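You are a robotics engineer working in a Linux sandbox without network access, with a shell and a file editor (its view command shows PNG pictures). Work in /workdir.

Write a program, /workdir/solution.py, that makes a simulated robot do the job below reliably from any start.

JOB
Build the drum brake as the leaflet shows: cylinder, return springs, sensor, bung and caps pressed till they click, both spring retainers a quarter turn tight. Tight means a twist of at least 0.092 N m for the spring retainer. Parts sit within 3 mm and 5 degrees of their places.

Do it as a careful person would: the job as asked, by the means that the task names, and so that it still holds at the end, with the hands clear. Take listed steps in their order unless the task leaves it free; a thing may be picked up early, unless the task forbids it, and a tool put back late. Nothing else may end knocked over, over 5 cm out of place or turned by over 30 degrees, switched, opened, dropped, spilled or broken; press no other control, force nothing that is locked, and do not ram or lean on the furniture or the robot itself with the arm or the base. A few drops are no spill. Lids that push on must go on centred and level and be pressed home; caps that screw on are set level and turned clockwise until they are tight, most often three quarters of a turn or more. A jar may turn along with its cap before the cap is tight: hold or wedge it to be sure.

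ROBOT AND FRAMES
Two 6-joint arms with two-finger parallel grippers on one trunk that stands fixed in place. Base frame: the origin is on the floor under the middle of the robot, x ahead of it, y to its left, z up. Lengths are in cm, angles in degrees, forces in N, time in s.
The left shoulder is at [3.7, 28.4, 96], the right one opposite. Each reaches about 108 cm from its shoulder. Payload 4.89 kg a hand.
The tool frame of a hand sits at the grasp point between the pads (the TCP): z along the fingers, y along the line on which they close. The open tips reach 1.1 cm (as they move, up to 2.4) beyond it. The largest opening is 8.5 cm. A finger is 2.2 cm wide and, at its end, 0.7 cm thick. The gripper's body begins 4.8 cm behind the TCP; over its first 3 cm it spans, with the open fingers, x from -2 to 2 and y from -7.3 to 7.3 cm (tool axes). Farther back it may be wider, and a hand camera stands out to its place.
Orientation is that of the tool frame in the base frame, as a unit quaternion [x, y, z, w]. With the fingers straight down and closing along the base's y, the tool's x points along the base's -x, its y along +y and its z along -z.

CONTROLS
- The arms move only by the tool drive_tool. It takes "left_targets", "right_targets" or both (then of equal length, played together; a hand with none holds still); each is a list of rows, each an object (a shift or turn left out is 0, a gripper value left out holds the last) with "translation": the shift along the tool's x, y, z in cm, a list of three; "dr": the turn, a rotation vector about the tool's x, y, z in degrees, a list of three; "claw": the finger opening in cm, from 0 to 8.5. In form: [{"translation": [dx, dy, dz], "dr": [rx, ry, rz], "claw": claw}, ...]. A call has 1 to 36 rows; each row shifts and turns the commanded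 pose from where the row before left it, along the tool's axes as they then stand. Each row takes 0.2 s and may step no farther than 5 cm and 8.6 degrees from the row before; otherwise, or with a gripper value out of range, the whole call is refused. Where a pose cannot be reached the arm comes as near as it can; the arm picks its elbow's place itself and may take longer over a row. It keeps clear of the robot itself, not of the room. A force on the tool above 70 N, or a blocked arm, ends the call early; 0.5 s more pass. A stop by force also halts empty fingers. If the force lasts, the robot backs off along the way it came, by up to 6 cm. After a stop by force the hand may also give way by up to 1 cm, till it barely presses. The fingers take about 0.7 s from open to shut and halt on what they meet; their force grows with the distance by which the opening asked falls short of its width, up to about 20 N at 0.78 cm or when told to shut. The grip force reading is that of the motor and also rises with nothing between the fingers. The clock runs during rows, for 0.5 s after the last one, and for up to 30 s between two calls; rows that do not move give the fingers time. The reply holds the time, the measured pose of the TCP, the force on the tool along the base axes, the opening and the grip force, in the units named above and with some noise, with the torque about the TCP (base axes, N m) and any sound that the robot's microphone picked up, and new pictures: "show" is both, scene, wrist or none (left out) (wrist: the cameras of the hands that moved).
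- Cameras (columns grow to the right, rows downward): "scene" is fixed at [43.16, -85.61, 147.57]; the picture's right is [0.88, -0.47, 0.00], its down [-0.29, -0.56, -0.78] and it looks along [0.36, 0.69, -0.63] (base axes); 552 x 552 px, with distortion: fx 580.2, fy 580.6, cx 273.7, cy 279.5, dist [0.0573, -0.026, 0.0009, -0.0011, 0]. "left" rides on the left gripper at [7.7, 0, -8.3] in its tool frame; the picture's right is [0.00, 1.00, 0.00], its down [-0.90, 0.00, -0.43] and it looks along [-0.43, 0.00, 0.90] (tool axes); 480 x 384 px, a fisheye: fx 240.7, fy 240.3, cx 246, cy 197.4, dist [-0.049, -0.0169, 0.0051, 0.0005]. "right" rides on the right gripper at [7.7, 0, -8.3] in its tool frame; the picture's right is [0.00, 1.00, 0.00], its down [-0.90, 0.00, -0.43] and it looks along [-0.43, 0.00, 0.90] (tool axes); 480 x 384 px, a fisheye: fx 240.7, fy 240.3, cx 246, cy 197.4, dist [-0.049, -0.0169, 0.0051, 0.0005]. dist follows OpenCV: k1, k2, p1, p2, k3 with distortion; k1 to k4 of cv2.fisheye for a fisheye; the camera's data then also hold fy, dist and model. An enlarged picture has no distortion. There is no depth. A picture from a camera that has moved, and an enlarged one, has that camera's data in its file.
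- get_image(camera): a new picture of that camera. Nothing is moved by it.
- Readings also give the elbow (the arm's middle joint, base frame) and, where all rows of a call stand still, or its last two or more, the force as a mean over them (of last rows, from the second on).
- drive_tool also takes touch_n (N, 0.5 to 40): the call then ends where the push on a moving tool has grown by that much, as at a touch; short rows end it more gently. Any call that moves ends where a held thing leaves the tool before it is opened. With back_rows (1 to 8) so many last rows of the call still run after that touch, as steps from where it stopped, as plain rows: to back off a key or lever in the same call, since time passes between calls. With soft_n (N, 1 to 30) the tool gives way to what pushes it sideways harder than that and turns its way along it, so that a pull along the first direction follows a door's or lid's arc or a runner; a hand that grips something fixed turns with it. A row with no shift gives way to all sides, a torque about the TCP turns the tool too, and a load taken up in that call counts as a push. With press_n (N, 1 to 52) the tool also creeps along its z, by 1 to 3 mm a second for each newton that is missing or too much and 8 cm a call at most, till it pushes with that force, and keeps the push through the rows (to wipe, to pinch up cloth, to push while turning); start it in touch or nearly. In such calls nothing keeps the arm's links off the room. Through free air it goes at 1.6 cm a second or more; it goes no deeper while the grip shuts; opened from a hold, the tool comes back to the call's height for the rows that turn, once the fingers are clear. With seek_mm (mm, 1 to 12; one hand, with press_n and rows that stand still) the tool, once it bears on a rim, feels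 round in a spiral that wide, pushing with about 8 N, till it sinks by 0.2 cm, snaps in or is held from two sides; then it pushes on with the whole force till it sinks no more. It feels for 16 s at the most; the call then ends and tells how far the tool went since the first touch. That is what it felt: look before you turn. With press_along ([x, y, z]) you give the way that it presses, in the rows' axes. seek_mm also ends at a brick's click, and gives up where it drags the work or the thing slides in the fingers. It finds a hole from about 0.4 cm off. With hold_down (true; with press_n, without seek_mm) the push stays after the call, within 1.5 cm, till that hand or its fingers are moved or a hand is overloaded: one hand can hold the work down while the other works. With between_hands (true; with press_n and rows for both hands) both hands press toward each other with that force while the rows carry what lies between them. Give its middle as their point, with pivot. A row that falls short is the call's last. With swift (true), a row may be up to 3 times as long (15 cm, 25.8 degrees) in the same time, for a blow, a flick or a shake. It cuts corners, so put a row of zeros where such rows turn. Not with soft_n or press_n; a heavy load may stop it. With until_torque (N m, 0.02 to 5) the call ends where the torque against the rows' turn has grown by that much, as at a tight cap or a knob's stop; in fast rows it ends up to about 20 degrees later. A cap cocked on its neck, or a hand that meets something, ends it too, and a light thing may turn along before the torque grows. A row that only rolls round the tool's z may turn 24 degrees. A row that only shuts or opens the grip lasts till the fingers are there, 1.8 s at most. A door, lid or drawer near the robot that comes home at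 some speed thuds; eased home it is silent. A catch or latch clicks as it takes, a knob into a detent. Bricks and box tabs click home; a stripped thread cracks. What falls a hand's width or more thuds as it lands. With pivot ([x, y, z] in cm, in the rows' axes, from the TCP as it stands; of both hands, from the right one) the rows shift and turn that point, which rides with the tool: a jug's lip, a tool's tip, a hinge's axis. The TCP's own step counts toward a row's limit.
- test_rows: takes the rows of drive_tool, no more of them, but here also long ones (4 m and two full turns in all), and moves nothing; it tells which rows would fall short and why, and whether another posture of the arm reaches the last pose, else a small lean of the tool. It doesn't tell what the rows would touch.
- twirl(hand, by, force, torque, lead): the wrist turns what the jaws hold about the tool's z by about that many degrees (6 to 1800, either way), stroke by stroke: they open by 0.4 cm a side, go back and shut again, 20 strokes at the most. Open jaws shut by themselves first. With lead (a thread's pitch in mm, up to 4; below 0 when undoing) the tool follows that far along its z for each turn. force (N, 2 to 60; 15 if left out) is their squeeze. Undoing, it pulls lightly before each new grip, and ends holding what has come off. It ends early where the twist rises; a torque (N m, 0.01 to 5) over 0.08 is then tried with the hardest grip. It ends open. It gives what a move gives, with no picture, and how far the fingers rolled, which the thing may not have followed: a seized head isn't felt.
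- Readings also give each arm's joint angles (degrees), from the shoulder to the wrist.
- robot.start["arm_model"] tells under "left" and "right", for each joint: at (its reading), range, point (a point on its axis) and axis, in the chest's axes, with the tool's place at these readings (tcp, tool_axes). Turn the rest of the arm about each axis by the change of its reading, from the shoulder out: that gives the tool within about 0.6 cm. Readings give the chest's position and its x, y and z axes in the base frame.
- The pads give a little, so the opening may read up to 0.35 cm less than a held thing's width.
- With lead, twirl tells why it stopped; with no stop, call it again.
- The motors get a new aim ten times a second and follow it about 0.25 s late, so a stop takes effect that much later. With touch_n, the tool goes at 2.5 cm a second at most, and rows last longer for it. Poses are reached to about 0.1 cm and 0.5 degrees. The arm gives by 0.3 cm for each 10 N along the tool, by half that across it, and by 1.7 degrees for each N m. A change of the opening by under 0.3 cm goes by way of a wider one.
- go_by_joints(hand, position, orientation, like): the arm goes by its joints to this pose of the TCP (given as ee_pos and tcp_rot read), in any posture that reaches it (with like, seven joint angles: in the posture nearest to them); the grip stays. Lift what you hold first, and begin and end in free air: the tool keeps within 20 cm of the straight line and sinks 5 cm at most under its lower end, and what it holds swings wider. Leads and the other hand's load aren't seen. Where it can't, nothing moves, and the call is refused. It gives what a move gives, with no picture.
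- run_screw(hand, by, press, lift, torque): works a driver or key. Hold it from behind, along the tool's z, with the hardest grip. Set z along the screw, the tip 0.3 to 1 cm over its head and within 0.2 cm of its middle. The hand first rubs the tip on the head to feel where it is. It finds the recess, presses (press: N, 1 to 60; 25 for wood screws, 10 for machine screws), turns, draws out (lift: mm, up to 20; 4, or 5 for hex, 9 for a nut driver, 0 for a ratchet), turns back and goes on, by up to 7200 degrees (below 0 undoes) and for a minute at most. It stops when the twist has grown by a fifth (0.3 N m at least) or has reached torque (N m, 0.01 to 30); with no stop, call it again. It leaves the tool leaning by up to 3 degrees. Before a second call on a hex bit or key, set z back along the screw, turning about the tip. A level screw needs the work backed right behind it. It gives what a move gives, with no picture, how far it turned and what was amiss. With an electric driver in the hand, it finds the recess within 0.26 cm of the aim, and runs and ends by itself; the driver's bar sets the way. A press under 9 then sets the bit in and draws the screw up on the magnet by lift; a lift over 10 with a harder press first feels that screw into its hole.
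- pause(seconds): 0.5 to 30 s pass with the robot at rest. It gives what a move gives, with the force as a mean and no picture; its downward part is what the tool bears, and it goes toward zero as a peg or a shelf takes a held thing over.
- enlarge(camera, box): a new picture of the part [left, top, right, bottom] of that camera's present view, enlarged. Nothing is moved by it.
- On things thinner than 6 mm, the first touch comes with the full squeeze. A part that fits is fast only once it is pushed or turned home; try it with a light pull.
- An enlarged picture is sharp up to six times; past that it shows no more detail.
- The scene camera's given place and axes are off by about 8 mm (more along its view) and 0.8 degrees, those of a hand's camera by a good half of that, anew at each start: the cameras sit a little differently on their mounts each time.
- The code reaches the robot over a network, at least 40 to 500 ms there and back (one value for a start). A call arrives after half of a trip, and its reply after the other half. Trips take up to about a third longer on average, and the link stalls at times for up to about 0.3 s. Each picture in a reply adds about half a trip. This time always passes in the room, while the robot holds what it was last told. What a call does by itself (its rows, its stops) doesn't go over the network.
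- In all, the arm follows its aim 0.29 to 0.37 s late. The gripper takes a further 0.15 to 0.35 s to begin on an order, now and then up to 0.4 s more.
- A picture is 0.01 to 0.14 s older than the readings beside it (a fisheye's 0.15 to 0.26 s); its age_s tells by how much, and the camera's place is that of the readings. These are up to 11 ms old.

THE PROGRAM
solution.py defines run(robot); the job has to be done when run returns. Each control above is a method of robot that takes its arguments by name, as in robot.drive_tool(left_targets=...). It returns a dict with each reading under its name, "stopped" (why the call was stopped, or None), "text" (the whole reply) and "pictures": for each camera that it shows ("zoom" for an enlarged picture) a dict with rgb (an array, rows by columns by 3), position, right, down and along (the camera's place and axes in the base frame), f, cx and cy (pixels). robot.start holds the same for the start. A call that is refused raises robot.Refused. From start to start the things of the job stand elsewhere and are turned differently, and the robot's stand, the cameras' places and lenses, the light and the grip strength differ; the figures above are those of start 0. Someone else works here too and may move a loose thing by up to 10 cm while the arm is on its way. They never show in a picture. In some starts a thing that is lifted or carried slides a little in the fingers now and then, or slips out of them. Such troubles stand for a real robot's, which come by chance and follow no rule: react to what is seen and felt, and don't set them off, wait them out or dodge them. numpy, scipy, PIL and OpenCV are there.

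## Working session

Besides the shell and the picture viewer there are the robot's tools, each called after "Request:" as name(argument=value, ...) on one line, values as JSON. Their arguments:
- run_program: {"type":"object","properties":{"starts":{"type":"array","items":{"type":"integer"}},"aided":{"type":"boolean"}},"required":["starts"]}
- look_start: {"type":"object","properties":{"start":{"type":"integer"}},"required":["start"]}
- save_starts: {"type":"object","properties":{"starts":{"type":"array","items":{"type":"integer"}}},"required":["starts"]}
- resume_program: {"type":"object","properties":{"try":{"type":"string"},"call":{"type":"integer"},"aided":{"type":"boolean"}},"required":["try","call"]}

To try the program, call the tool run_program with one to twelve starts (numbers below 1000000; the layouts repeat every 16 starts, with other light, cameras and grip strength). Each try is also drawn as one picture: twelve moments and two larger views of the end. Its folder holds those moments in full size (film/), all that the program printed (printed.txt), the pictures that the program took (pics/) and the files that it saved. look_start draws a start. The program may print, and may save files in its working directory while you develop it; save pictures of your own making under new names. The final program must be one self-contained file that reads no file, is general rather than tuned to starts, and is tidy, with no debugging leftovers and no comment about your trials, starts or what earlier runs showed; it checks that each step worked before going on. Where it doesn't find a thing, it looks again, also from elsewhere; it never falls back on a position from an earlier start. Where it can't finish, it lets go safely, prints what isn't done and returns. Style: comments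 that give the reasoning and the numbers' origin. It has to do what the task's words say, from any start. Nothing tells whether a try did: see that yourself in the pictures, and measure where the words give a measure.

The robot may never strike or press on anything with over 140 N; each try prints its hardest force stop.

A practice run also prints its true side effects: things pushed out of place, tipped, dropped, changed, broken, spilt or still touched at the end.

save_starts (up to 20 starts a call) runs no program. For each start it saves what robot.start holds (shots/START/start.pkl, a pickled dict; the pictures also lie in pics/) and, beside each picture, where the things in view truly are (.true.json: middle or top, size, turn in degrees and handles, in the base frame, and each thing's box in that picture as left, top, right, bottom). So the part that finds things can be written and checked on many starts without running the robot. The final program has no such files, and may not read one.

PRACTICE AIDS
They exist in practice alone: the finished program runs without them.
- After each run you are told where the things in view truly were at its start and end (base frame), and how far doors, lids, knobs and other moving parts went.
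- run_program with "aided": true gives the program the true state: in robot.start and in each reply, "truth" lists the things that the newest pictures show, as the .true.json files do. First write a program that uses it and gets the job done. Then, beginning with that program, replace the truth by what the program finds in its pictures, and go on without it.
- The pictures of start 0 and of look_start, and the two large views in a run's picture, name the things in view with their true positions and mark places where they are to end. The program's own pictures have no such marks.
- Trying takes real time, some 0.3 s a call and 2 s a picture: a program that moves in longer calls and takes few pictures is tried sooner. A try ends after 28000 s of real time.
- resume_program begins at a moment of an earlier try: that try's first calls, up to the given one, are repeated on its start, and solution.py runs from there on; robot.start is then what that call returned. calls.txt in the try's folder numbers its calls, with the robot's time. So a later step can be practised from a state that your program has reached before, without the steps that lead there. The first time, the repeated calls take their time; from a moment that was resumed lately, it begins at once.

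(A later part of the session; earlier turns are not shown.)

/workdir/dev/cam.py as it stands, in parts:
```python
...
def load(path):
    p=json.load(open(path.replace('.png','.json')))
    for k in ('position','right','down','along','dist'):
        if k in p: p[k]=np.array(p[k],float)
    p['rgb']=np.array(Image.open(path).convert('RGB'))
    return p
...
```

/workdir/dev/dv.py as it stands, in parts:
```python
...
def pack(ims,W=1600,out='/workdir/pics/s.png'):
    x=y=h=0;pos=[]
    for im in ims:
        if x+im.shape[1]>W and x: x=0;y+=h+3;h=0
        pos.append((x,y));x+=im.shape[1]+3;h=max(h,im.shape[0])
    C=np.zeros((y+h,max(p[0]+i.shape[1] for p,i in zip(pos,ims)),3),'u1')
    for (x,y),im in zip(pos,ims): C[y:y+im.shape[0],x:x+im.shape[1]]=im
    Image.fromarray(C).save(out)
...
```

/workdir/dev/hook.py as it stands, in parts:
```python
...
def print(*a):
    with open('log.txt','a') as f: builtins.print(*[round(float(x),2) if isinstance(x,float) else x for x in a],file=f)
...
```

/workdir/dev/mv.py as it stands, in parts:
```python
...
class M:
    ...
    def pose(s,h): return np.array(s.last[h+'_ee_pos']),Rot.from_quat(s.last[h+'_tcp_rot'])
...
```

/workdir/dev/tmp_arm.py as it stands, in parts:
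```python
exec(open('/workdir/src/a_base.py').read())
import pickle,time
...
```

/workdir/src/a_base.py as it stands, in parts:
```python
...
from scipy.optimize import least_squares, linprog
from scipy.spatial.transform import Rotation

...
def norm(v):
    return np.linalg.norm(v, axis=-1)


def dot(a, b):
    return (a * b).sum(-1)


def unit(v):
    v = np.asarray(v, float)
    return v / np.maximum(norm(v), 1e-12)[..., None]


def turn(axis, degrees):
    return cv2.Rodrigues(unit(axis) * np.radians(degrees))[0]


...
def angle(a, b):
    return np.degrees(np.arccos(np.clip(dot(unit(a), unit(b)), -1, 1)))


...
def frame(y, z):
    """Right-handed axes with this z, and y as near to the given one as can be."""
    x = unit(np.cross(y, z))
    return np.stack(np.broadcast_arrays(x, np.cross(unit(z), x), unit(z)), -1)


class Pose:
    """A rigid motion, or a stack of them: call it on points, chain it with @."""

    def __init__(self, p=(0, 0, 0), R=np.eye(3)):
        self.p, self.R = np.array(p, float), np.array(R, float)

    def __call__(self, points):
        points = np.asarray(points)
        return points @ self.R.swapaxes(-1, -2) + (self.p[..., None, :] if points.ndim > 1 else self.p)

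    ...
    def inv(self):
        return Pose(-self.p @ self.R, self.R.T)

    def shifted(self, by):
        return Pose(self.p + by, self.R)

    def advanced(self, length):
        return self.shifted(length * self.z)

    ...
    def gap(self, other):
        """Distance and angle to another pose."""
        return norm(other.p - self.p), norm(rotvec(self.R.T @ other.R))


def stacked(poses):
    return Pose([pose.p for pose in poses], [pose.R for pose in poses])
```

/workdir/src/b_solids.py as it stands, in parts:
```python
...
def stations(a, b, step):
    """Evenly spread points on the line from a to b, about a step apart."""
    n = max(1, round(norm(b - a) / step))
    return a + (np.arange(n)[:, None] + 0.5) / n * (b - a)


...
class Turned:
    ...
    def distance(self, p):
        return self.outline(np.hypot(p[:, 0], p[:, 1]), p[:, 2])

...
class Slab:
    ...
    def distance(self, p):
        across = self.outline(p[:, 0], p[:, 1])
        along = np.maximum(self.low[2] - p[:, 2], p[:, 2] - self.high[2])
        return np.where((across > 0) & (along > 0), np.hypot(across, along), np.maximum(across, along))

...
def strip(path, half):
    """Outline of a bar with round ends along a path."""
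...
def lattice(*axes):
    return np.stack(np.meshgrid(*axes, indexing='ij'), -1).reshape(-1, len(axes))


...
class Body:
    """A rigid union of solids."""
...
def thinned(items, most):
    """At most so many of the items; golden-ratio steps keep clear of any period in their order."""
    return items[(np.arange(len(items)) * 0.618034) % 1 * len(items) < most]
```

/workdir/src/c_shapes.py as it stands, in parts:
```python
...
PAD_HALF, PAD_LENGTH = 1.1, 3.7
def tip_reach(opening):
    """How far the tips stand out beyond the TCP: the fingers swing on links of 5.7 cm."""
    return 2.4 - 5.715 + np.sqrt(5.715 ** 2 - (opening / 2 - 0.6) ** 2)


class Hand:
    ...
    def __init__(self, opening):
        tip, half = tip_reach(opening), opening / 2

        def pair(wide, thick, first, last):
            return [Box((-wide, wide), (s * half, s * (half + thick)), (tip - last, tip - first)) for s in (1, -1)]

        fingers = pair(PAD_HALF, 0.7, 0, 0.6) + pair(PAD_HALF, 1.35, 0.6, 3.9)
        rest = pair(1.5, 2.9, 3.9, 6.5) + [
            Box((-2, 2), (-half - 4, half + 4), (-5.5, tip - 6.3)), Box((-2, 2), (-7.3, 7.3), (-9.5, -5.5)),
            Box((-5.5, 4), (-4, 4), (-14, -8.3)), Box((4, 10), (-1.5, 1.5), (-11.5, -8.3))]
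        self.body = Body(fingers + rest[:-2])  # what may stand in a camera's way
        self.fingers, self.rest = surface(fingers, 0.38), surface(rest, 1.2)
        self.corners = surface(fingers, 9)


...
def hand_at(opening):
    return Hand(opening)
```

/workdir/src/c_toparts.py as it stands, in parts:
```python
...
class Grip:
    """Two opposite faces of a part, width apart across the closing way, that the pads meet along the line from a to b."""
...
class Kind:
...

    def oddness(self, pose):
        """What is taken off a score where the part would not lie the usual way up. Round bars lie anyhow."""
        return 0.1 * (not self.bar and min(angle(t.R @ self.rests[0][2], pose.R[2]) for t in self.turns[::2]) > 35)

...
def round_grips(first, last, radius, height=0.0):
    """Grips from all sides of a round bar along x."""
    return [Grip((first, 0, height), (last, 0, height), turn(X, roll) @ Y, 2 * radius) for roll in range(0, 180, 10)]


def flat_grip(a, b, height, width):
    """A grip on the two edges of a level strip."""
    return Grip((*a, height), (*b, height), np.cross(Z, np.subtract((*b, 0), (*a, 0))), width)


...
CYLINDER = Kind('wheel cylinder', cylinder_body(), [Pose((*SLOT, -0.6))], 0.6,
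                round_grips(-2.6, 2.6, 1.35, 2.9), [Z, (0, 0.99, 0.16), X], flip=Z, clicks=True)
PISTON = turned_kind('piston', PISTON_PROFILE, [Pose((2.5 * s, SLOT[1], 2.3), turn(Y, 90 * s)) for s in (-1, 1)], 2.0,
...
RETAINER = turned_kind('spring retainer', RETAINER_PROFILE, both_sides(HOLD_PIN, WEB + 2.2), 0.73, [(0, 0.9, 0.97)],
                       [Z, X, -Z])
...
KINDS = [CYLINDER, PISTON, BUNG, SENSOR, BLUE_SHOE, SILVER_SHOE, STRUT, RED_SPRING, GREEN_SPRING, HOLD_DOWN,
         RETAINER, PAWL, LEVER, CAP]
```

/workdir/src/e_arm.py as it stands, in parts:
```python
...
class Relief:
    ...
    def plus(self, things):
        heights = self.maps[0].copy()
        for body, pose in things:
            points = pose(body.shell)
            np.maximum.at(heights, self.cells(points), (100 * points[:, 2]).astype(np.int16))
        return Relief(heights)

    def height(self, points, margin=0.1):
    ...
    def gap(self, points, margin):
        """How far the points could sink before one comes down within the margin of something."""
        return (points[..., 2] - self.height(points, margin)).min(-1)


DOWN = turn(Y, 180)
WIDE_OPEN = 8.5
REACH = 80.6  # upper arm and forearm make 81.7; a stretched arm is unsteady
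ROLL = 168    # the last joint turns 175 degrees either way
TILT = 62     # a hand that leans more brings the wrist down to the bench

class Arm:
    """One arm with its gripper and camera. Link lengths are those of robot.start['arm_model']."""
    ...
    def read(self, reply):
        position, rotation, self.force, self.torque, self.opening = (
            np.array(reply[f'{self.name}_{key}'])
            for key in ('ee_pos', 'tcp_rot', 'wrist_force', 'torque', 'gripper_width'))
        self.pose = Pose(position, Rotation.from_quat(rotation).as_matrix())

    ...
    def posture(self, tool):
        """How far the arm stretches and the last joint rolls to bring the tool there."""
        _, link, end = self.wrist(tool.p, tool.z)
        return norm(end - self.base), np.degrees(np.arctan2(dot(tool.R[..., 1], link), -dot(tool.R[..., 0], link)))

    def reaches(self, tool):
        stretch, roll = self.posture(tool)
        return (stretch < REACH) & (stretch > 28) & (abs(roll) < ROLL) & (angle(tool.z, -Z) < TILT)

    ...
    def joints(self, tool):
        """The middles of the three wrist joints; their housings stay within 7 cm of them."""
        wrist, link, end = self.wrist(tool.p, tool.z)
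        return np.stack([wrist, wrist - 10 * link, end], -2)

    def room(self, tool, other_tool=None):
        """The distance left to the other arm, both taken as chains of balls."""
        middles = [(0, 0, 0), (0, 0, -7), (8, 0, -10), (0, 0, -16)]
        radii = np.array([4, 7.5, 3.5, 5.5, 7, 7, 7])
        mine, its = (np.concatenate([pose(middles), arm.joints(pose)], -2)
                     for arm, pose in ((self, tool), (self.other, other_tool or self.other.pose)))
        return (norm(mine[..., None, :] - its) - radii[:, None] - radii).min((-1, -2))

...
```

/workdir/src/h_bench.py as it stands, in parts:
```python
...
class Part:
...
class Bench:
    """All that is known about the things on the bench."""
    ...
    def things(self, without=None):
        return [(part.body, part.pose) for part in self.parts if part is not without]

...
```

View /workdir/pics/s.png

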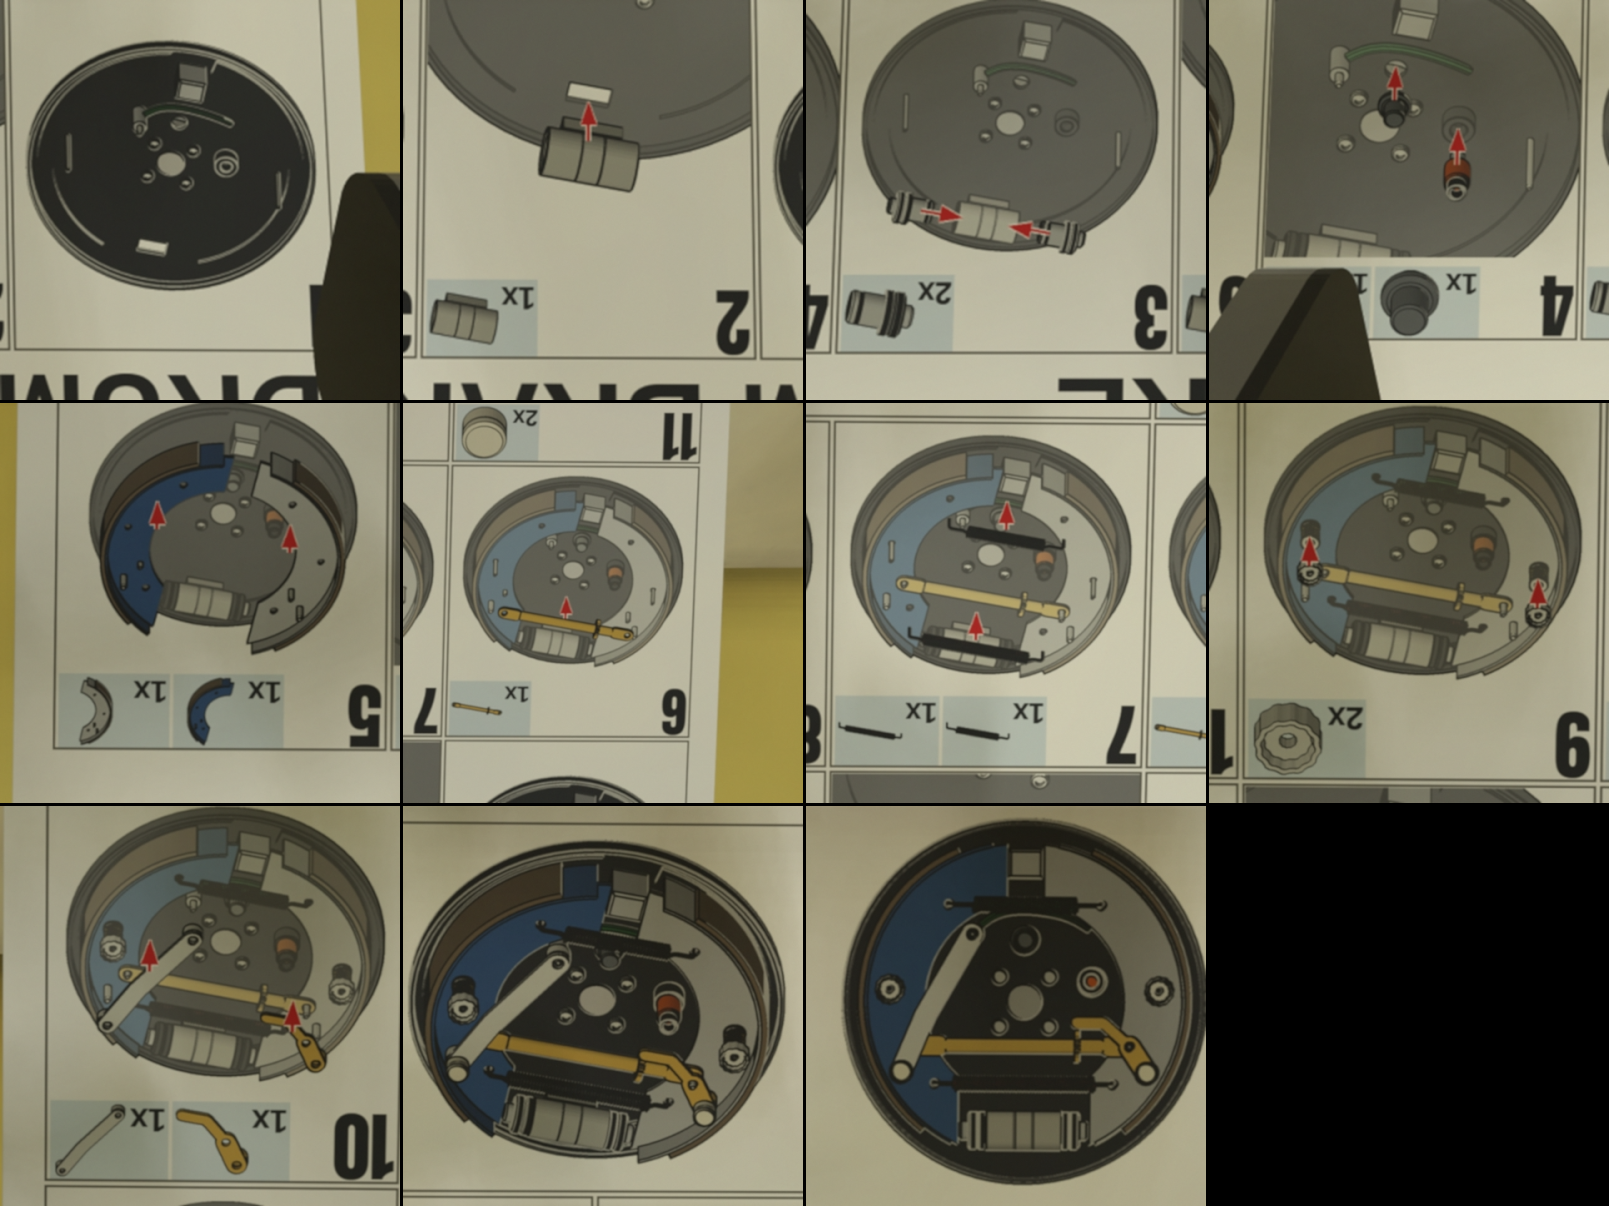

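```bash
cd /workdir; python - <<'E'
import re
def sub(f,a,b):
    s=open(f).read();assert s.count(a)==1,(f,a,s.count(a));open(f,'w').write(s.replace(a,b))
sub('src/a_base.py',"""        return Pose(-self.p @ self.R, self.R.T)
""","""        back = self.R.swapaxes(-1, -2)
        return Pose(-dot(back, self.p[..., None, :]), back)
""")
sub('src/a_base.py',"""def stacked(poses):
    return Pose([pose.p for pose in poses], [pose.R for pose in poses])
""","""def stacked(poses):
    \"\"\"One flat stack out of poses, or of stacks of them.\"\"\"
    return Pose(np.vstack([pose.p for pose in poses]), np.vstack([pose.R.reshape(-1, 3, 3) for pose in poses]))
""")
sub('src/c_shapes.py',"""        self.body = Body(fingers + rest[:-2])  # what may stand in a camera's way
""","""        self.whole = Body(fingers + rest)
        self.body = Body(fingers + rest[:-2])  # what may stand in a camera's way
""")
sub('src/c_toparts.py',"for roll in range(0, 180, 10)]","for roll in range(0, 180, 15)]")
sub('src/c_toparts.py',"""round_grips(-2.6, 2.6, 1.35, 2.9), [Z,""","""round_grips(-2.6, 2.6, 1.35, 2.9) + [Grip((0, -1.2, 2.9), (0, 1.2, 2.9), X, 5.2, cost=1)],
                [Z,""")
sub('src/e_arm.py',"TILT = 62     # a hand that leans more brings the wrist down to the bench","TILT = 75     # a hand that leans more sideways brings two wrist joints into line")
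sub('src/e_arm.py',"""        return (points[..., 2] - self.height(points, margin)).min(-1)
""","""        return (points[..., 2] - self.height(points, margin)).min(-1)

    def gaps(self, poses, points, margin):
        \"\"\"The same for each of a long stack of poses, a few at a time to spare the memory.\"\"\"
        return np.concatenate([[]] + [self.gap(poses[i:i + 100](points), margin) for i in range(0, len(poses.p), 100)])
""")
E
cat > src/i_plans.py <<'E'


# ---------------------------------------------------------------------------- choosing grasps

SLACK = 0.5   # the least by which the jaws open wider than the part
CHANGE = 5.0  # the cost of setting a part down or handing it over; a hand that leans by 35 degrees costs 1


def effort(tools, widths, relief, margin=0.2):
    """What it costs to have the opened hand at each of these poses; infinite where it does not fit."""
    tilt = angle(tools.z, -Z)
    cost = np.full(len(tilt), np.inf)
    for width in np.unique(widths):
        hand = hand_at(round(width + SLACK, 1))
        fit = np.flatnonzero((widths == width) & (tilt < 62) & (abs(tools.R[:, 2, 1]) < 0.6))
        for points, around, under in ((hand.corners, margin, margin / 2), (hand.rest, 0.8 + margin, 0.4 + margin),
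                                      (hand.fingers, margin, margin / 2)):
            fit = fit[relief.gaps(tools[fit], points, around) > under]
        cramped = relief.gaps(tools[fit], thinned(hand.fingers, 150), 0.5) < 0.1
        cost[fit] = (tilt[fit] / 35) ** 2 + 0.7 * cramped
    return cost


def grasps_on(kind, grip):
    """Tool poses that put the pads on a grip's line, and their costs: a long bite near the balance holds best."""
    length, tip = norm(grip.b - grip.a), tip_reach(grip.width)
    if length > 2.5:
        choices = np.linspace(0, 1, int(length / 0.6) | 1), [0], (0.25, 0.38, 0.6, 1.0)
    else:
        choices = [0.5], (-1.1, -0.9, -0.6, 0, 0.6, 0.9, 1.1) if kind.round else [0], (-0.2, 0, 0.15, 0.3, 0.6, 0.95)
    share, aside, depth, pitch = lattice(*choices, np.arange(0, 360, 15)).T[..., None]
    along = unit(grip.b - grip.a)
    R = frame(grip.closing, np.cos(np.radians(pitch)) * along + np.sin(np.radians(pitch)) * np.cross(grip.closing, along))
    middle = grip.a + share * length * along
    tools = Pose(middle - aside * R[..., 0] - (tip - depth) * R[..., 2], R)
    line = tools.inv(stations(grip.a, grip.b, 0.05))
    inside = np.minimum(PAD_HALF - abs(line[..., 0]), tip - line[..., 2])
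    cover, bite = 0.05 * (inside > 0.05).sum(1), inside.max(1)
    good = np.flatnonzero((cover > min(0.4 * length, 1.3)) & (bite > 0.22)
                          & ((length <= 2.5) | (abs(tools.z @ along) < 0.75)))
    skin = kind.body.skin
    skin = np.vstack([thinned(skin, 40), thinned(skin[abs((skin - grip.a) @ grip.closing) > grip.width / 2 + 0.05], 500)])
    hands = (hand_at(round(grip.width + more, 1)).whole for more in (0.3, SLACK + 0.3))
    good = good[np.all([hand.distance(tools[good].inv(skin), 0.1).min(1) > 0.06 for hand in hands], 0)]
    lever = norm(np.cross(middle[good] - kind.balance, grip.closing))
    return tools[good], grip.cost + 0.8 / np.minimum(cover[good], 2) + 0.4 / np.minimum(bite[good], 0.8) + 0.4 * lever + 0.3 * abs(aside[good, 0])


@functools.lru_cache(maxsize=2)
class Grasps:
    """The ways to hold a kind of part: tool poses in its frame, with their widths and costs."""

    def __init__(self, kind):
        flips = [Pose()] if kind.round else [Pose(), Pose(R=turn(Z, 180))]
        found = [(tools @ flip, cost, np.full(len(cost), grip.width))
                 for grip in kind.grips for tools, cost in [grasps_on(kind, grip)] for flip in flips]
        tools, costs, widths = zip(*found)
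        self.tools, self.costs, self.widths = stacked(tools), np.concatenate(costs), np.concatenate(widths)
        self.lying = lying_efforts(kind, self.tools, self.widths).min(1)


def all_ways(kind, pose, tools):
    """These grasps on a part at this pose, for every turn of it that looks the same."""
    return stacked([pose @ same @ tools for same in kind.turns])


def lying_efforts(kind, tools, widths, spare=0.1):
    """The efforts, by rest, turn and grasp, of holding a part that lies free on the bench."""
    costs = []
    for rest in kind.rests:
        poses = all_ways(kind, kind.lying(rest), tools)
        half = np.tile(widths + SLACK, len(kind.turns)) / 2
        x, y, z = abs(poses.R[:, 2]).T
        lowest = poses.p[:, 2] - PAD_HALF * x - tip_reach(2 * half) * z - half * y - np.maximum(0.7 * y, 1.35 * y - 0.6 * z)
        tilt = angle(poses.z, -Z)
        costs.append(np.where((lowest > spare) & (tilt < 56) & (y < 0.5), (tilt / 35) ** 2, np.inf))
    return np.reshape(costs, (len(kind.rests), len(kind.turns), -1))


def side_by_side(givers, takers):
    """Which pairs of grasps on a bar leave each other room: fingers are 2.2 cm wide, palms 4 cm."""
    tips, palms = (givers.advanced(length).p[:, None, 0] - takers.advanced(length).p[:, 0] for length in (2.4, -6))
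    rolled = unit(givers.z[:, 1:]) @ unit(takers.z[:, 1:]).T
    return (rolled < 0.2) & (rolled > -0.8) & (abs(tips) > 2.9) & (palms * np.sign(tips) > np.where(rolled < -0.45, 2.9, 4.4))


class Plan:
    """What it costs to bring a part from any grasp to its seat, with changes of grasp on the way if need be."""

    def __init__(self, kind, seat, arms, bench):
        self.kind, self.seat, self.arms, self.bench = kind, seat, arms, bench
        self.grasps = grasps = Grasps(kind)
        seating = self.seating(grasps.tools, grasps.widths)[1].min(1)
        self.value = grasps.costs + seating  # by arm and grasp
        for _ in range(3):
            self.onward = CHANGE + (grasps.lying + self.value.min(0)).min(1)  # by rest
            by_bench = (grasps.lying + self.onward[:, None]).min(0)
            by_hand = [self.handing(giver, grasps.tools)[1].min(1, initial=np.inf) for giver in arms]
            self.value = grasps.costs + np.minimum(np.minimum(seating, by_bench), by_hand)

    def efforts(self, tools, widths, margin=0.2):
        """By arm and pose."""
        cost = effort(tools, np.resize(widths, len(tools.p)), self.bench.relief, margin)
        fit = np.isfinite(cost)
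        costs = np.tile(cost, (2, 1))
        for arm, own in zip(self.arms, costs):
            own[fit] += arm.strain(tools[fit], self.bench.relief)
        return costs

    def seating(self, tools, widths, margin=0.2):
        """The tool's poses at the seat, and their costs by arm, turn and grasp."""
        goals = all_ways(self.kind, self.seat, tools)
        costs = 1.5 * self.efforts(goals, widths, margin).reshape(2, len(self.kind.turns), -1)
        if self.kind is RETAINER:  # the last joint does the twisting
            costs[..., (angle(tools.z, -Z) > 8) | (norm(tools.p[:, :2]) > 0.5)] = np.inf
        return goals, costs

    def handing(self, giver, tools):
        """The other hand's best grasps, and the cost of going on to each of them from each of these."""
        value = self.value[1 - self.arms.index(giver)]
        takers = np.flatnonzero(np.isfinite(value) & self.kind.bar & (abs(self.grasps.tools.z[:, 0]) < 0.3))
        takers = takers[np.argsort(value[takers])]
        places = np.c_[self.grasps.tools.z, self.grasps.tools.advanced(2).p[:, 0] / 6][takers]
        takers = takers[np.unique(places.round(1), axis=0, return_index=True)[1]]
        return takers, np.where(side_by_side(tools, self.grasps.tools[takers]), CHANGE + value[takers].astype(np.float32), np.inf)

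    def pick_ups(self, pose):
        """(arm, tool pose, width) for a part that lies so, the best first."""
        tools = all_ways(self.kind, pose, self.grasps.tools)
        costs = self.efforts(tools, self.grasps.widths) + np.tile(self.value, len(self.kind.turns))
        for arm, i in zip(*np.unravel_index(np.argsort(costs, None)[:np.isfinite(costs).sum()], costs.shape)):
            yield self.arms[arm], tools[i], self.grasps.widths[i % len(self.grasps.widths)], costs[arm, i]
E
python - <<'E'
def sub(f,a,b):
    s=open(f).read();assert s.count(a)==1,(f,a,s.count(a));open(f,'w').write(s.replace(a,b))
sub('/workdir/src/c_toparts.py',"""    def oddness(self, pose):""","""    def lying(self, rest):
        \"\"\"The pose of the part on the level z = 0, with its middle over the origin.\"\"\"
        return Pose(-np.r_[(rest @ self.body.centre)[:2], (self.body.skin @ rest[2]).min()], rest)

    def oddness(self, pose):""")
sub('/workdir/src/e_arm.py',"""    def room(self, tool""","""    def strain(self, tool, relief):
        \"\"\"A cost for working near the arm's limits; infinite beyond them, or with the wrist too close to something.\"\"\"
        stretch, roll = self.posture(tool)
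        possible = self.reaches(tool) & self.reaches(tool.shifted(4 * Z)) & (relief.gap(self.joints(tool), 7) > 8)
        return np.where(possible, 0.2 * np.maximum(stretch - 78, 0) + 0.5 * (roll / ROLL) ** 4, np.inf)

    def room(self, tool""")
E
cat >> dev/dv.py <<'E'
def sub(f,a,b):
    f=glob.glob(f'/workdir/src/{f}*')[0];s=open(f).read();assert s.count(a)==1,(f,a,s.count(a));open(f,'w').write(s.replace(a,b))
class FakeRobot:
    start=pickle.load(open('/workdir/shots/0/start.pkl','rb'))
def arms():
    A=[Arm(FakeRobot,'left'),Arm(FakeRobot,'right')];A[0].other,A[1].other=A[1],A[0];return A
E
./dv <<'E'
import resource
A=arms()
for hub in ([85.5,-11,77],):
  B=Pose(hub,turn(Z,-90));b=Bench(B,B@Pose((0,19,-3)))
  for k in KINDS:
    t=time.time();g=Grasps(k);t1=time.time()-t
    for seat in k.seats:
        b.relief=b.ground.plus(b.things());t=time.time()
        p=Plan(k,B@seat,A,b);t2=time.time()-t
        out=[]
        for a in (0,1):
            i=p.value[a].argmin();out.append((round(p.value[a,i],1),g.tools.z[i].round(2),g.tools.advanced(2.39).p[i].round(2)))
        print(k.name[:8],len(g.costs),round(t1,1),round(t2,1),*out[0],'|',*out[1],p.onward.round(1))
        b.parts.append(Part(k,B@seat,1))
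print(resource.getrusage(0).ru_maxrss/1e3)
E
```

```text
wheel cy 2340 0.1 0.1 3.0 [-0.26 -0.48 -0.84] [-0.17 -0.31  2.37] | 1.5 [-0.   -0.26 -0.97] [-0.   -0.27  1.9 ] [ 6.7 10.4 10.4]
piston 572 0.0 0.1 4.8 [-1.  0. -0.] [-0.63  0.    1.73] | 3.6 [1. 0. 0.] [0.63 0.   1.73] [ 8.7 12.2 19.6]
piston 572 0.0 0.1 6.0 [0.87 0.   0.5 ] [0.4 0.  1.9] | 3.5 [-1.  0. -0.] [-0.63  0.    1.73] [ 8.6 11.7 19.5]
bung 164 0.0 0.1 2.3 [ 0.26  0.   -0.97] [0.65 0.   1.52] | 2.2 [ 0.  0. -1.] [0.6  0.   1.36] [ 7.2 17.8  8.6  inf]
sensor 604 0.0 0.1 1.6 [ 0.26  0.   -0.97] [0.08 0.   1.97] | 1.1 [ 0.  0. -1.] [0.   0.   1.66] [ 6.1 11.5 21.9]
blue sho 5314 0.3 0.1 2.5 [ 0.09  0.49 -0.87] [ 8.99 -1.15  1.05] | 1.3 [-0. -0. -1.] [ 8.91 -1.57  0.59] [6.3 inf]
silver s 5318 0.3 0.1 2.5 [ 0.04  0.25 -0.97] [-8.86  1.88  0.63] | 2.5 [ 0.04  0.25 -0.97] [-8.86  1.88  0.63] [7.7 inf]
strut 14128 0.1 0.9 1.7 [ 0.26  0.25 -0.93] [ 0.06  0.25 -0.92] | 1.0 [ 0.  0. -1.] [-0.19  0.   -0.99] [ 6.1  7.8 13.3 13.3]
red retu 19998 0.1 0.1 inf [-0.71  0.   -0.71] [-4.97  0.   -0.17] | inf [-0.71  0.   -0.71] [-4.97  0.   -0.17] [inf inf inf inf]
green re 12196 0.1 0.3 2.5 [ 0.  0. -1.] [ 2.08  0.   -0.37] | 2.3 [-0.26 -0.25 -0.93] [ 0.63 -0.06 -0.22] [15.4  7.8 15.  21.1]
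hold-dow 616 0.0 0.1 1.5 [-0.26  0.    0.97] [-0.73  0.    1.52] | 1.4 [0. 0. 1.] [0.6  0.   2.04] [6.4 inf]
hold-dow 616 0.0 0.1 3.6 [-0.5   0.    0.87] [0.45 0.   1.52] | 1.4 [0. 0. 1.] [-0.6   0.    2.04] [6.4 inf]
spring r 576 0.0 0.1 3.0 [ 0.  0. -1.] [ 0.   0.  -0.5] | 1.5 [ 0.  0. -1.] [ 0.    0.   -0.15] [6.8 inf inf]
spring r 576 0.0 0.1 8.5 [ 0.  0. -1.] [0.   0.   0.15] | 1.4 [ 0.  0. -1.] [ 0.    0.   -0.15] [6.7 inf inf]
pawl 200 0.0 0.0 inf [-0.48  0.72 -0.5 ] [-7.8   3.89  1.  ] | inf [-0.48  0.72 -0.5 ] [-7.8   3.89  1.  ] [inf inf inf inf]
lever 1198 0.0 0.0 2.7 [ 0.13  0.23 -0.97] [ 5.29 -1.62  0.43] | 1.8 [ 0.13  0.23 -0.97] [ 5.61 -1.05  0.43] [6.9 inf inf inf]
pivot ca 576 0.0 0.0 5.0 [-0.5   0.   -0.87] [-0.78  0.    0.91] | 2.6 [ 0.26  0.   -0.97] [0.62 0.   0.47] [7.8 inf inf]
pivot ca 576 0.0 0.0 5.0 [ 0.71  0.   -0.71] [0.74 0.   0.99] | 2.7 [ 0.26  0.   -0.97] [0.62 0.   0.47] [7.8 inf inf]
653.728
```

```bash
cd /workdir; ./dv <<'E'
g=Grasps(HOLD_DOWN);print(np.isfinite(g.lying).sum(1),HOLD_DOWN.lying(HOLD_DOWN.rests[1]).p,HOLD_DOWN.rests[1])
i=np.flatnonzero(np.isfinite(g.lying[1]));print(np.unique(g.tools.z[i].round(2),axis=0))
print(sorted(os.listdir('/workdir/runs/010_start0')),sorted(os.listdir('/workdir/runs/007_start0'))[:40])
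E
```

```text
[254 100] [ 1.1  -0.    0.73] [[ 0.  0. -1.]
 [ 0.  1.  0.]
 [ 1.  0.  0.]]
[[-1.    0.   -0.  ]
 [-0.97  0.   -0.26]
 [-0.97  0.    0.26]
 [-0.87  0.   -0.5 ]
 [-0.87  0.    0.5 ]
 [-0.71  0.   -0.71]
 [-0.71  0.    0.71]
 [ 0.71  0.   -0.71]
 [ 0.71  0.    0.71]
 [ 0.87  0.   -0.5 ]
 [ 0.87  0.    0.5 ]
 [ 0.97  0.   -0.26]
 [ 0.97  0.    0.26]
 [ 1.    0.    0.  ]]
['G-50_2.pkl', 'G130_2.pkl', 'G40_2.pkl', 'calls.txt', 'f-50_2.pkl', 'f130_2.pkl', 'f40_2.pkl', 'film', 'film.png', 'g-50_2.pkl', 'g130_0.pkl', 'g130_2.pkl', 'g130_4.pkl', 'g130_6.pkl', 'g130_8.5.pkl', 'g40_2.pkl', 'log.txt', 'own-50.pkl', 'own130.pkl', 'own40.pkl', 'pics', 'printed.txt', 'solution.py'] ['cal_left00.pkl', 'cal_left01.pkl', 'cal_left02.pkl', 'cal_left03.pkl', 'cal_left04.pkl', 'cal_left05.pkl', 'cal_left06.pkl', 'cal_left07.pkl', 'cal_left08.pkl', 'cal_left09.pkl', 'cal_left10.pkl', 'cal_left11.pkl', 'cal_left12.pkl', 'cal_left13.pkl', 'cal_left14.pkl', 'cal_left15.pkl', 'cal_left16.pkl', 'cal_left17.pkl', 'cal_left18.pkl', 'cal_left19.pkl', 'cal_left20.pkl', 'cal_left21.pkl', 'cal_left22.pkl', 'cal_left23.pkl', 'cal_left24.pkl', 'cal_left25.pkl', 'cal_left26.pkl', 'cal_left27.pkl', 'cal_right00.pkl', 'cal_right01.pkl', 'cal_right02.pkl', 'cal_right03.pkl', 'cal_right04.pkl', 'cal_right05.pkl', 'cal_right06.pkl', 'cal_right07.pkl', 'cal_right08.pkl', 'cal_right09.pkl', 'cal_right10.pkl', 'cal_right11.pkl']
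```

```bash
cd /workdir; ./dv <<'E'
g=Grasps(HOLD_DOWN);i=np.flatnonzero(np.isfinite(g.lying).all(0));print(len(i))
i=np.flatnonzero(np.isfinite(g.lying[0]));print(np.unique(g.tools.z[i].round(2),axis=0).tolist())
ims=[]
for n in ('f130_2','G130_2','f40_2','G40_2','g130_0','g130_4'):
    v=lv('010_start0/'+n);ims.append((255*(v.rgb/255)**.5).astype('u1'))
pack(ims,1500)
E
```

```text
0
[[-0.71, 0.0, -0.71], [-0.71, 0.0, 0.71], [-0.5, 0.0, -0.87], [-0.5, 0.0, 0.87], [-0.26, 0.0, -0.97], [-0.26, 0.0, 0.97], [0.0, 0.0, -1.0], [0.0, 0.0, 1.0], [0.26, 0.0, -0.97], [0.26, 0.0, 0.97], [0.5, 0.0, -0.87], [0.5, 0.0, 0.87], [0.71, 0.0, -0.71], [0.71, 0.0, 0.71]]
```

View /workdir/pics/s.png

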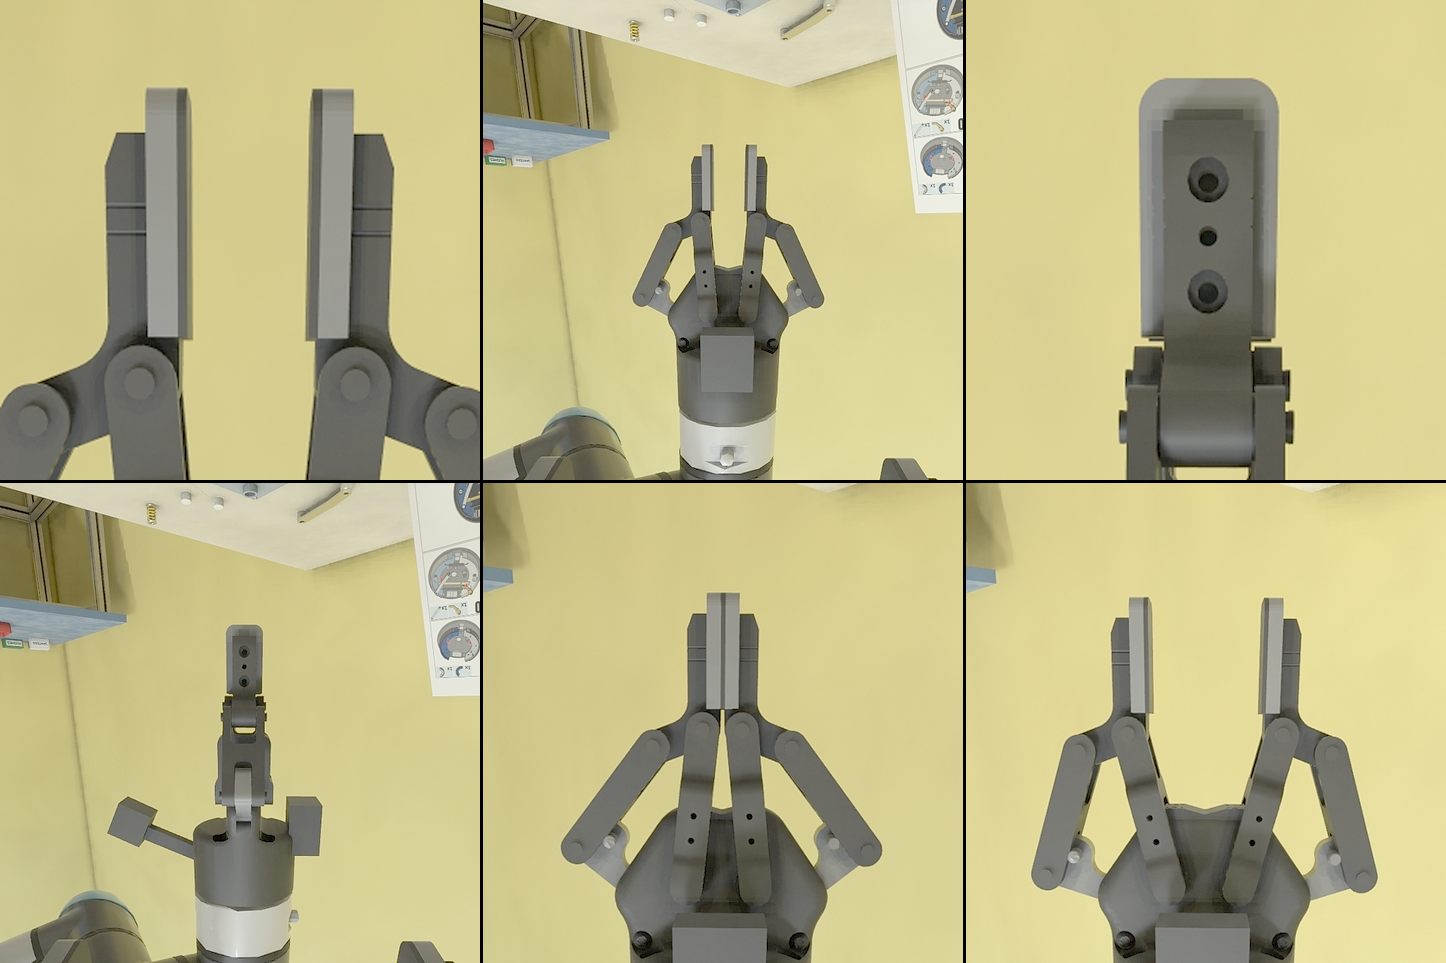

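```bash
cd /workdir; ./dv <<'E'
sub('c_shapes',"fingers = pair(PAD_HALF, 0.7, 0, 0.6) + pair(PAD_HALF, 1.35, 0.6, 3.9)","fingers = pair(PAD_HALF, 0.7, 0, 3.8) + pair(0.72, 1.2, 0.62, 1, 0.7) + pair(0.72, 1.33, 1, 3.9, 0.7)")
sub('c_shapes',"""        def pair(wide, thick, first, last):
            return [Box((-wide, wide), (s * half, s * (half + thick)), (tip - last, tip - first)) for s in (1, -1)]""","""        def pair(wide, outer, first, last, inner=0.0):
            return [Box((-wide, wide), (s * (half + inner), s * (half + outer)), (tip - last, tip - first)) for s in (1, -1)]""")
sub('c_shapes',"PAD_HALF, PAD_LENGTH = 1.1, 3.7","PAD_HALF = 1.1")
sub('c_toparts','''def flat_grip(a, b, height, width):
    """A grip on the two edges of a level strip."""
    return Grip((*a, height), (*b, height), np.cross(Z, np.subtract((*b, 0), (*a, 0))), width)''','''def flat_grips(a, b, width):
    """Grips on the two edges, and on the two faces, of a strip of the pawl or the lever."""
    a, b = np.array([(*a, 1.03), (*b, 1.03)])
    return [Grip(a, b, np.cross(Z, b - a), width), Grip(a, b, Z, 0.32)]''')
sub('c_toparts',"1.91, [flat_grip((-7.2, 3.0), (-8.4, 4.8), 1.0, 1.55)],","1.91,\n            flat_grips((-7.2, 3.0), (-8.4, 4.8), 1.55) + flat_grips((-5.32, 1.46), (-3.55, 1.5), 0.83),")
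sub('c_toparts',"[flat_grip(CABLE_POST, (6.83, 1.1), 1.0, 1.42), flat_grip((6.83, 1.1), PIVOT_PIN, 1.0, 1.42)]","flat_grips(CABLE_POST, (6.83, 1.1), 1.42) + flat_grips((6.83, 1.1), PIVOT_PIN, 1.42)")
E
cat > src/i_plans.py <<'E'


# ---------------------------------------------------------------------------- choosing grasps

SLACK = 0.5   # the least by which the jaws open wider than the part
CHANGE = 5.0  # the cost of setting a part down or handing it over; a hand that leans by 35 degrees costs 1


def leaning(tools):
    """The cost of a leaning hand; it may not lean so far that one finger has to get under the part."""
    tilt = angle(tools.z, -Z)
    return np.where((tilt < 62) & (abs(tools.R[..., 2, 1]) < 0.6), (tilt / 35) ** 2, np.inf)


def effort(tools, widths, relief, margin):
    """What it costs to have the opened hand at each of these poses; infinite where it does not fit."""
    lean = leaning(tools)
    cost = np.full(len(lean), np.inf)
    for width in np.unique(widths):
        hand = hand_at(round(width + SLACK, 1))
        fit = np.flatnonzero((widths == width) & np.isfinite(lean))
        for points, around, under in ((hand.corners, margin, margin / 2), (hand.rest, 0.8 + margin, 0.4 + margin),
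                                      (hand.fingers, margin, margin / 2)):
            fit = fit[relief.gaps(tools[fit], points, around) > under]
        cramped = relief.gaps(tools[fit], thinned(hand.fingers, 150), 0.5) < 0.1
        cost[fit] = lean[fit] + 0.7 * cramped
    return cost


def grasps_on(kind, grip):
    """Tool poses that put the pads on a grip's line, and their costs: a long bite near the balance holds best."""
    length, along, tip = norm(grip.b - grip.a), unit(grip.b - grip.a), tip_reach(grip.width)
    if length > 2.5:
        choices = np.linspace(0, 1, int(length / 0.8) | 1), [0], (0.25, 0.38, 0.6, 1.0)
    else:
        choices = [0.5], np.linspace(-1.12, 1.12, 9) if len(kind.grips) < 9 else [0], (-0.2, 0.05, 0.25, 0.4, 0.6, 0.95)
    share, aside, depth, pitch = lattice(*choices, np.radians(np.arange(0, 360, 15))).T[..., None]
    R = frame(grip.closing, np.cos(pitch) * along + np.sin(pitch) * np.cross(grip.closing, along))
    middle = grip.a + share * length * along
    tools = Pose(middle - aside * R[..., 0] - (tip - depth) * R[..., 2], R)
    line = tools.inv(stations(grip.a, grip.b, 0.05))
    inside = np.minimum(PAD_HALF - abs(line[..., 0]), tip - line[..., 2])
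    cover, bite = 0.05 * (inside > 0.05).sum(1), inside.max(1)
    good = np.flatnonzero((cover > min(0.4 * length, 1.3)) & (bite > 0.22) & ((length <= 2.5) | (abs(tools.z @ along) < 0.75)))
    skin = kind.body.skin
    wider = skin[abs((skin - grip.a) @ grip.closing) > grip.width / 2 + 0.05]
    points = tools[good].inv(np.vstack([thinned(skin, 40), thinned(wider, 500)]))
    hands = [hand_at(round(grip.width + more, 1)).whole for more in (0.3, SLACK + 0.3)]
    good = good[np.all([hand.distance(points, 0.1).min(1) > 0.06 for hand in hands], 0)]
    lever = norm(np.cross(middle[good] - kind.balance, grip.closing)) + abs(aside[good, 0])
    return tools[good], grip.cost + 0.8 / np.minimum(cover[good], 2) + 0.4 / np.minimum(bite[good], 0.8) + 0.35 * lever


def all_ways(kind, pose, tools):
    """These grasps on a part at this pose, for every turn of it that looks the same."""
    return stacked([pose @ same @ tools for same in kind.turns])


def tip_height(tools, opening):
    x, y, z = abs(tools.R[..., 2, :]).T
    return tools.p[..., 2] - PAD_HALF * x - (opening / 2 + 0.7) * y - tip_reach(opening) * z


class Grasps:
    """Ways to hold a kind of part: tool poses in its frame, with their widths and costs.

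    taking and leaving are the costs, by rest, turn and grasp, of taking the part from the bare
    bench and of leaving it there. It may be let go a few mm up, where a finger is in the way.
    """

    def __init__(self, kind, tools, widths, costs):
        self.tools, self.widths, self.costs = stacked(tools), np.hstack(widths), np.hstack(costs)
        self.taking, self.leaving = np.zeros((2, len(kind.rests), len(kind.turns), len(self.costs)), np.float32)
        for (i, rest), (j, same) in itertools.product(enumerate(kind.rests), enumerate(kind.turns)):
            poses = kind.lying(rest) @ same @ self.tools
            fall = np.maximum(0.1 - tip_height(poses, self.widths + SLACK), 0)
            self.taking[i, j] = np.where(fall == 0, leaning(poses), np.inf)
            self.leaving[i, j] = np.where(fall < 0.8, leaning(poses) + 3 * fall, np.inf)


@functools.lru_cache(maxsize=1)
def all_grasps(kind):
    flips = [Pose()] if kind.round else [Pose(), Pose(R=turn(Z, 180))]
    return Grasps(kind, *zip(*[(tools @ flip, np.full(len(costs), grip.width), costs)
                               for grip in kind.grips for tools, costs in [grasps_on(kind, grip)] for flip in flips]))


def side_by_side(givers, takers):
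    """Which pairs of grasps on one part are likely to leave each other room, at the fingertips and at the palms."""
    tips, palms = (cdist(givers.advanced(length).p, takers.advanced(length).p) for length in (2.4, -6))
    return (abs(givers.z @ takers.z.T + 0.3) < 0.5) & (tips > 3.2) & (palms > 12.6)


class Plan:
    """What it costs to bring a part from any grasp to its seat, with changes of grasp on the way if need be."""

    def __init__(self, kind, seat, arms, bench):
        self.kind, self.seat, self.arms, self.bench = kind, seat, arms, bench
        self.grasps = grasps = all_grasps(kind)
        seating, taking, leaving = self.seating(grasps)[1].min(1), grasps.taking.min(1), grasps.leaving.min(1)
        self.value = grasps.costs + seating  # by arm and grasp
        for _ in range(3):
            self.onward = CHANGE + (taking + self.value.min(0)).min(1)  # by rest
            by_bench = (leaving + self.onward[:, None]).min(0)
            by_hand = [self.handing(value) for value in self.value[::-1]]
            self.value = grasps.costs + np.minimum(np.minimum(seating, by_bench), by_hand)

    def handing(self, value):
        """For each grasp, the cost of going on by the other hand, whose grasps have this value."""
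        tools = self.grasps.tools
        takers = cheapest(value)[0]
        takers = takers[np.unique(np.c_[3 * tools.z, tools.advanced(2).p / 1.5][takers].round(), axis=0, return_index=True)[1]]
        cost = np.full(len(value), np.inf)
        for some in np.array_split(takers, 1 + len(takers) // 30):
            cost = np.minimum(cost, np.where(side_by_side(tools, tools[some]), value[some], np.inf).min(1, initial=np.inf))
        return CHANGE + cost

    def efforts(self, tools, widths, margin=0.2):
        """By arm and pose."""
        cost = effort(tools, np.resize(widths, len(tools.p)), self.bench.relief, margin)
        fit = np.isfinite(cost)
        costs = np.tile(cost, (2, 1))
        for arm, own in zip(self.arms, costs):
            own[fit] += arm.strain(tools[fit], self.bench.relief)
        return costs

    def seating(self, grasps, margin=0.2):
        """The tool's poses at the seat, and their costs by arm, turn and grasp."""
        goals = all_ways(self.kind, self.seat, grasps.tools)
        costs = 1.5 * self.efforts(goals, grasps.widths, margin).reshape(2, len(self.kind.turns), -1)
        if self.kind is RETAINER:  # the last joint does the twisting
            costs[..., (angle(grasps.tools.z, -Z) > 8) | (norm(grasps.tools.p[:, :2]) > 0.5)] = np.inf
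        return goals, costs

    def pick_ups(self, pose):
        """(arm, tool pose, width) for a part that lies so, the best first."""
        tools = all_ways(self.kind, pose, self.grasps.tools)
        costs = self.efforts(tools, self.grasps.widths) + np.tile(self.value, len(self.kind.turns))
        self.best = costs.min()
        for arm, i in zip(*cheapest(costs)):
            yield self.arms[arm], tools[i], self.grasps.widths[i % len(self.grasps.widths)]
E
./dv <<'E' 2>&1 | tail -1
sub('a_base',"from scipy.spatial.transform import Rotation","from scipy.spatial.distance import cdist\nfrom scipy.spatial.transform import Rotation")
sub('a_base',"""class Pose:
""",'''def cheapest(costs):
    """The indices of the finite costs, one array for each axis, the lowest cost first."""
    return np.unravel_index(np.argsort(costs, None, kind='stable')[:np.isfinite(costs).sum()], np.shape(costs))


class Pose:
''')
E
cat > dev/t_plan.py <<'E'
from dv import *
import resource
A=arms()
for hub in ([85.5,-11,77],):
  B=Pose(hub,turn(Z,-90));b=Bench(B,B@Pose((0,19,-3)))
  for k in KINDS:
    t=time.time();g=all_grasps(k);t1=time.time()-t
    for seat in k.seats:
        b.relief=b.ground.plus(b.things());t=time.time()
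        p=Plan(k,B@seat,A,b);t2=time.time()-t
        out=[]
        for a in (0,1):
            i=p.value[a].argmin();out.append((round(p.value[a,i],1),g.tools.z[i].round(2),g.tools.advanced(2.39).p[i].round(2)))
        print(k.name[:8],len(g.costs),round(t1,1),round(t2,1),*out[0],'|',*out[1],p.onward.round(1))
        b.parts.append(Part(k,B@seat,1))
print(resource.getrusage(0).ru_maxrss/1e3)
E
cd dev; python t_plan.py
```

```text
wheel cy 1766 0.1 0.1 3.0 [-0.26 -0.48 -0.84] [-0.17 -0.31  2.37] | 1.4 [-0.   -0.26 -0.97] [-0.   -0.27  1.9 ] [ 6.6 10.4 10.4]
piston 886 0.0 0.1 4.9 [-1.  0. -0.] [-0.63  0.    1.75] | 3.6 [1. 0. 0.] [0.98 0.   1.47] [ 8.6 12.6 19.3]
piston 886 0.0 0.1 6.1 [0.87 0.   0.5 ] [0.29 0.   2.09] | 3.5 [-1.  0. -0.] [-0.98  0.    1.47] [ 8.6 11.6 19.3]
bung 193 0.0 0.1 2.0 [ 0.26  0.   -0.97] [0.37 0.   1.35] | 1.7 [ 0.  0. -1.] [0.28 0.   1.26] [ 6.7 17.6  8.5  inf]
sensor 918 0.0 0.2 1.5 [ 0.26  0.   -0.97] [0.1  0.   1.87] | 1.1 [ 0.  0. -1.] [0.   0.   1.66] [ 6.1 10.8 20.9]
blue sho 5344 0.2 0.2 2.5 [ 0.09  0.49 -0.87] [ 8.99 -1.15  1.05] | 1.2 [-0. -0. -1.] [ 8.91 -1.57  0.59] [ 6.2 14.1]
silver s 5340 0.2 0.2 2.2 [ 0.03  0.26 -0.97] [-8.98  1.17  0.96] | 2.2 [ 0.03  0.26 -0.97] [-8.98  1.17  0.96] [ 7.3 14.4]
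strut 9860 0.1 0.4 1.7 [ 0.26  0.25 -0.93] [-0.43  0.25 -0.92] | 1.1 [-0.  0.  1.] [0.18 0.   0.99] [ 6.3  7.9 13.2 13.5]
red retu 12310 0.1 0.4 10.0 [-0.   -0.71 -0.71] [-0.   -0.42 -0.42] | 3.4 [-0.   -0.26 -0.97] [-0.   -0.06 -0.23] [17.1  8.9 16.7 22.1]
green re 9604 0.0 0.3 2.3 [ 0.  0. -1.] [ 1.74  0.   -0.37] | 2.1 [ 0.    0.26 -0.97] [ 0.87  0.1  -0.36] [15.2  7.8 14.7 20.7]
hold-dow 894 0.0 0.1 1.5 [-0.26  0.    0.97] [-0.69  0.    1.53] | 1.4 [0. 0. 1.] [0.56 0.   2.04] [ 6.4 11.2]
hold-dow 894 0.0 0.1 3.6 [-0.5   0.    0.87] [0.46 0.   1.42] | 1.4 [ 0.  0. -1.] [0.56 0.   0.16] [ 6.4 11.2]
spring r 822 0.0 0.2 2.0 [ 0.  0. -1.] [-0.28  0.   -0.15] | 1.5 [ 0.  0. -1.] [ 0.    0.   -0.15] [ 7.  19.2 31.1]
spring r 822 0.0 0.2 8.5 [ 0.  0. -1.] [0.   0.   0.05] | 1.4 [ 0.  0. -1.] [ 0.    0.   -0.15] [ 6.9 19.1 31. ]
pawl 3840 0.1 0.1 9.3 [ 0.14 -0.22 -0.97] [-7.71  3.77  0.46] | 2.6 [-0.14  0.22 -0.97] [-7.51  3.46  0.84] [ 8.2 21.6 15.4  inf]
lever 1598 0.0 0.0 2.6 [ 0.13  0.23 -0.97] [ 5.29 -1.62  0.46] | 1.7 [ 0.13  0.23 -0.97] [ 5.69 -0.9   0.46] [ 6.8 14.1 14.1  inf]
pivot ca 822 0.0 0.0 4.4 [ 0.5   0.   -0.87] [0.75 0.   0.84] | 2.9 [ 0.26  0.   -0.97] [0.01 0.   0.41] [ 8.1 21.1 33.7]
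pivot ca 822 0.0 0.0 5.0 [ 0.71  0.   -0.71] [0.76 0.   0.88] | 2.9 [ 0.26  0.   -0.97] [0.01 0.   0.41] [ 8.1 21.1 33.7]
198.14
```

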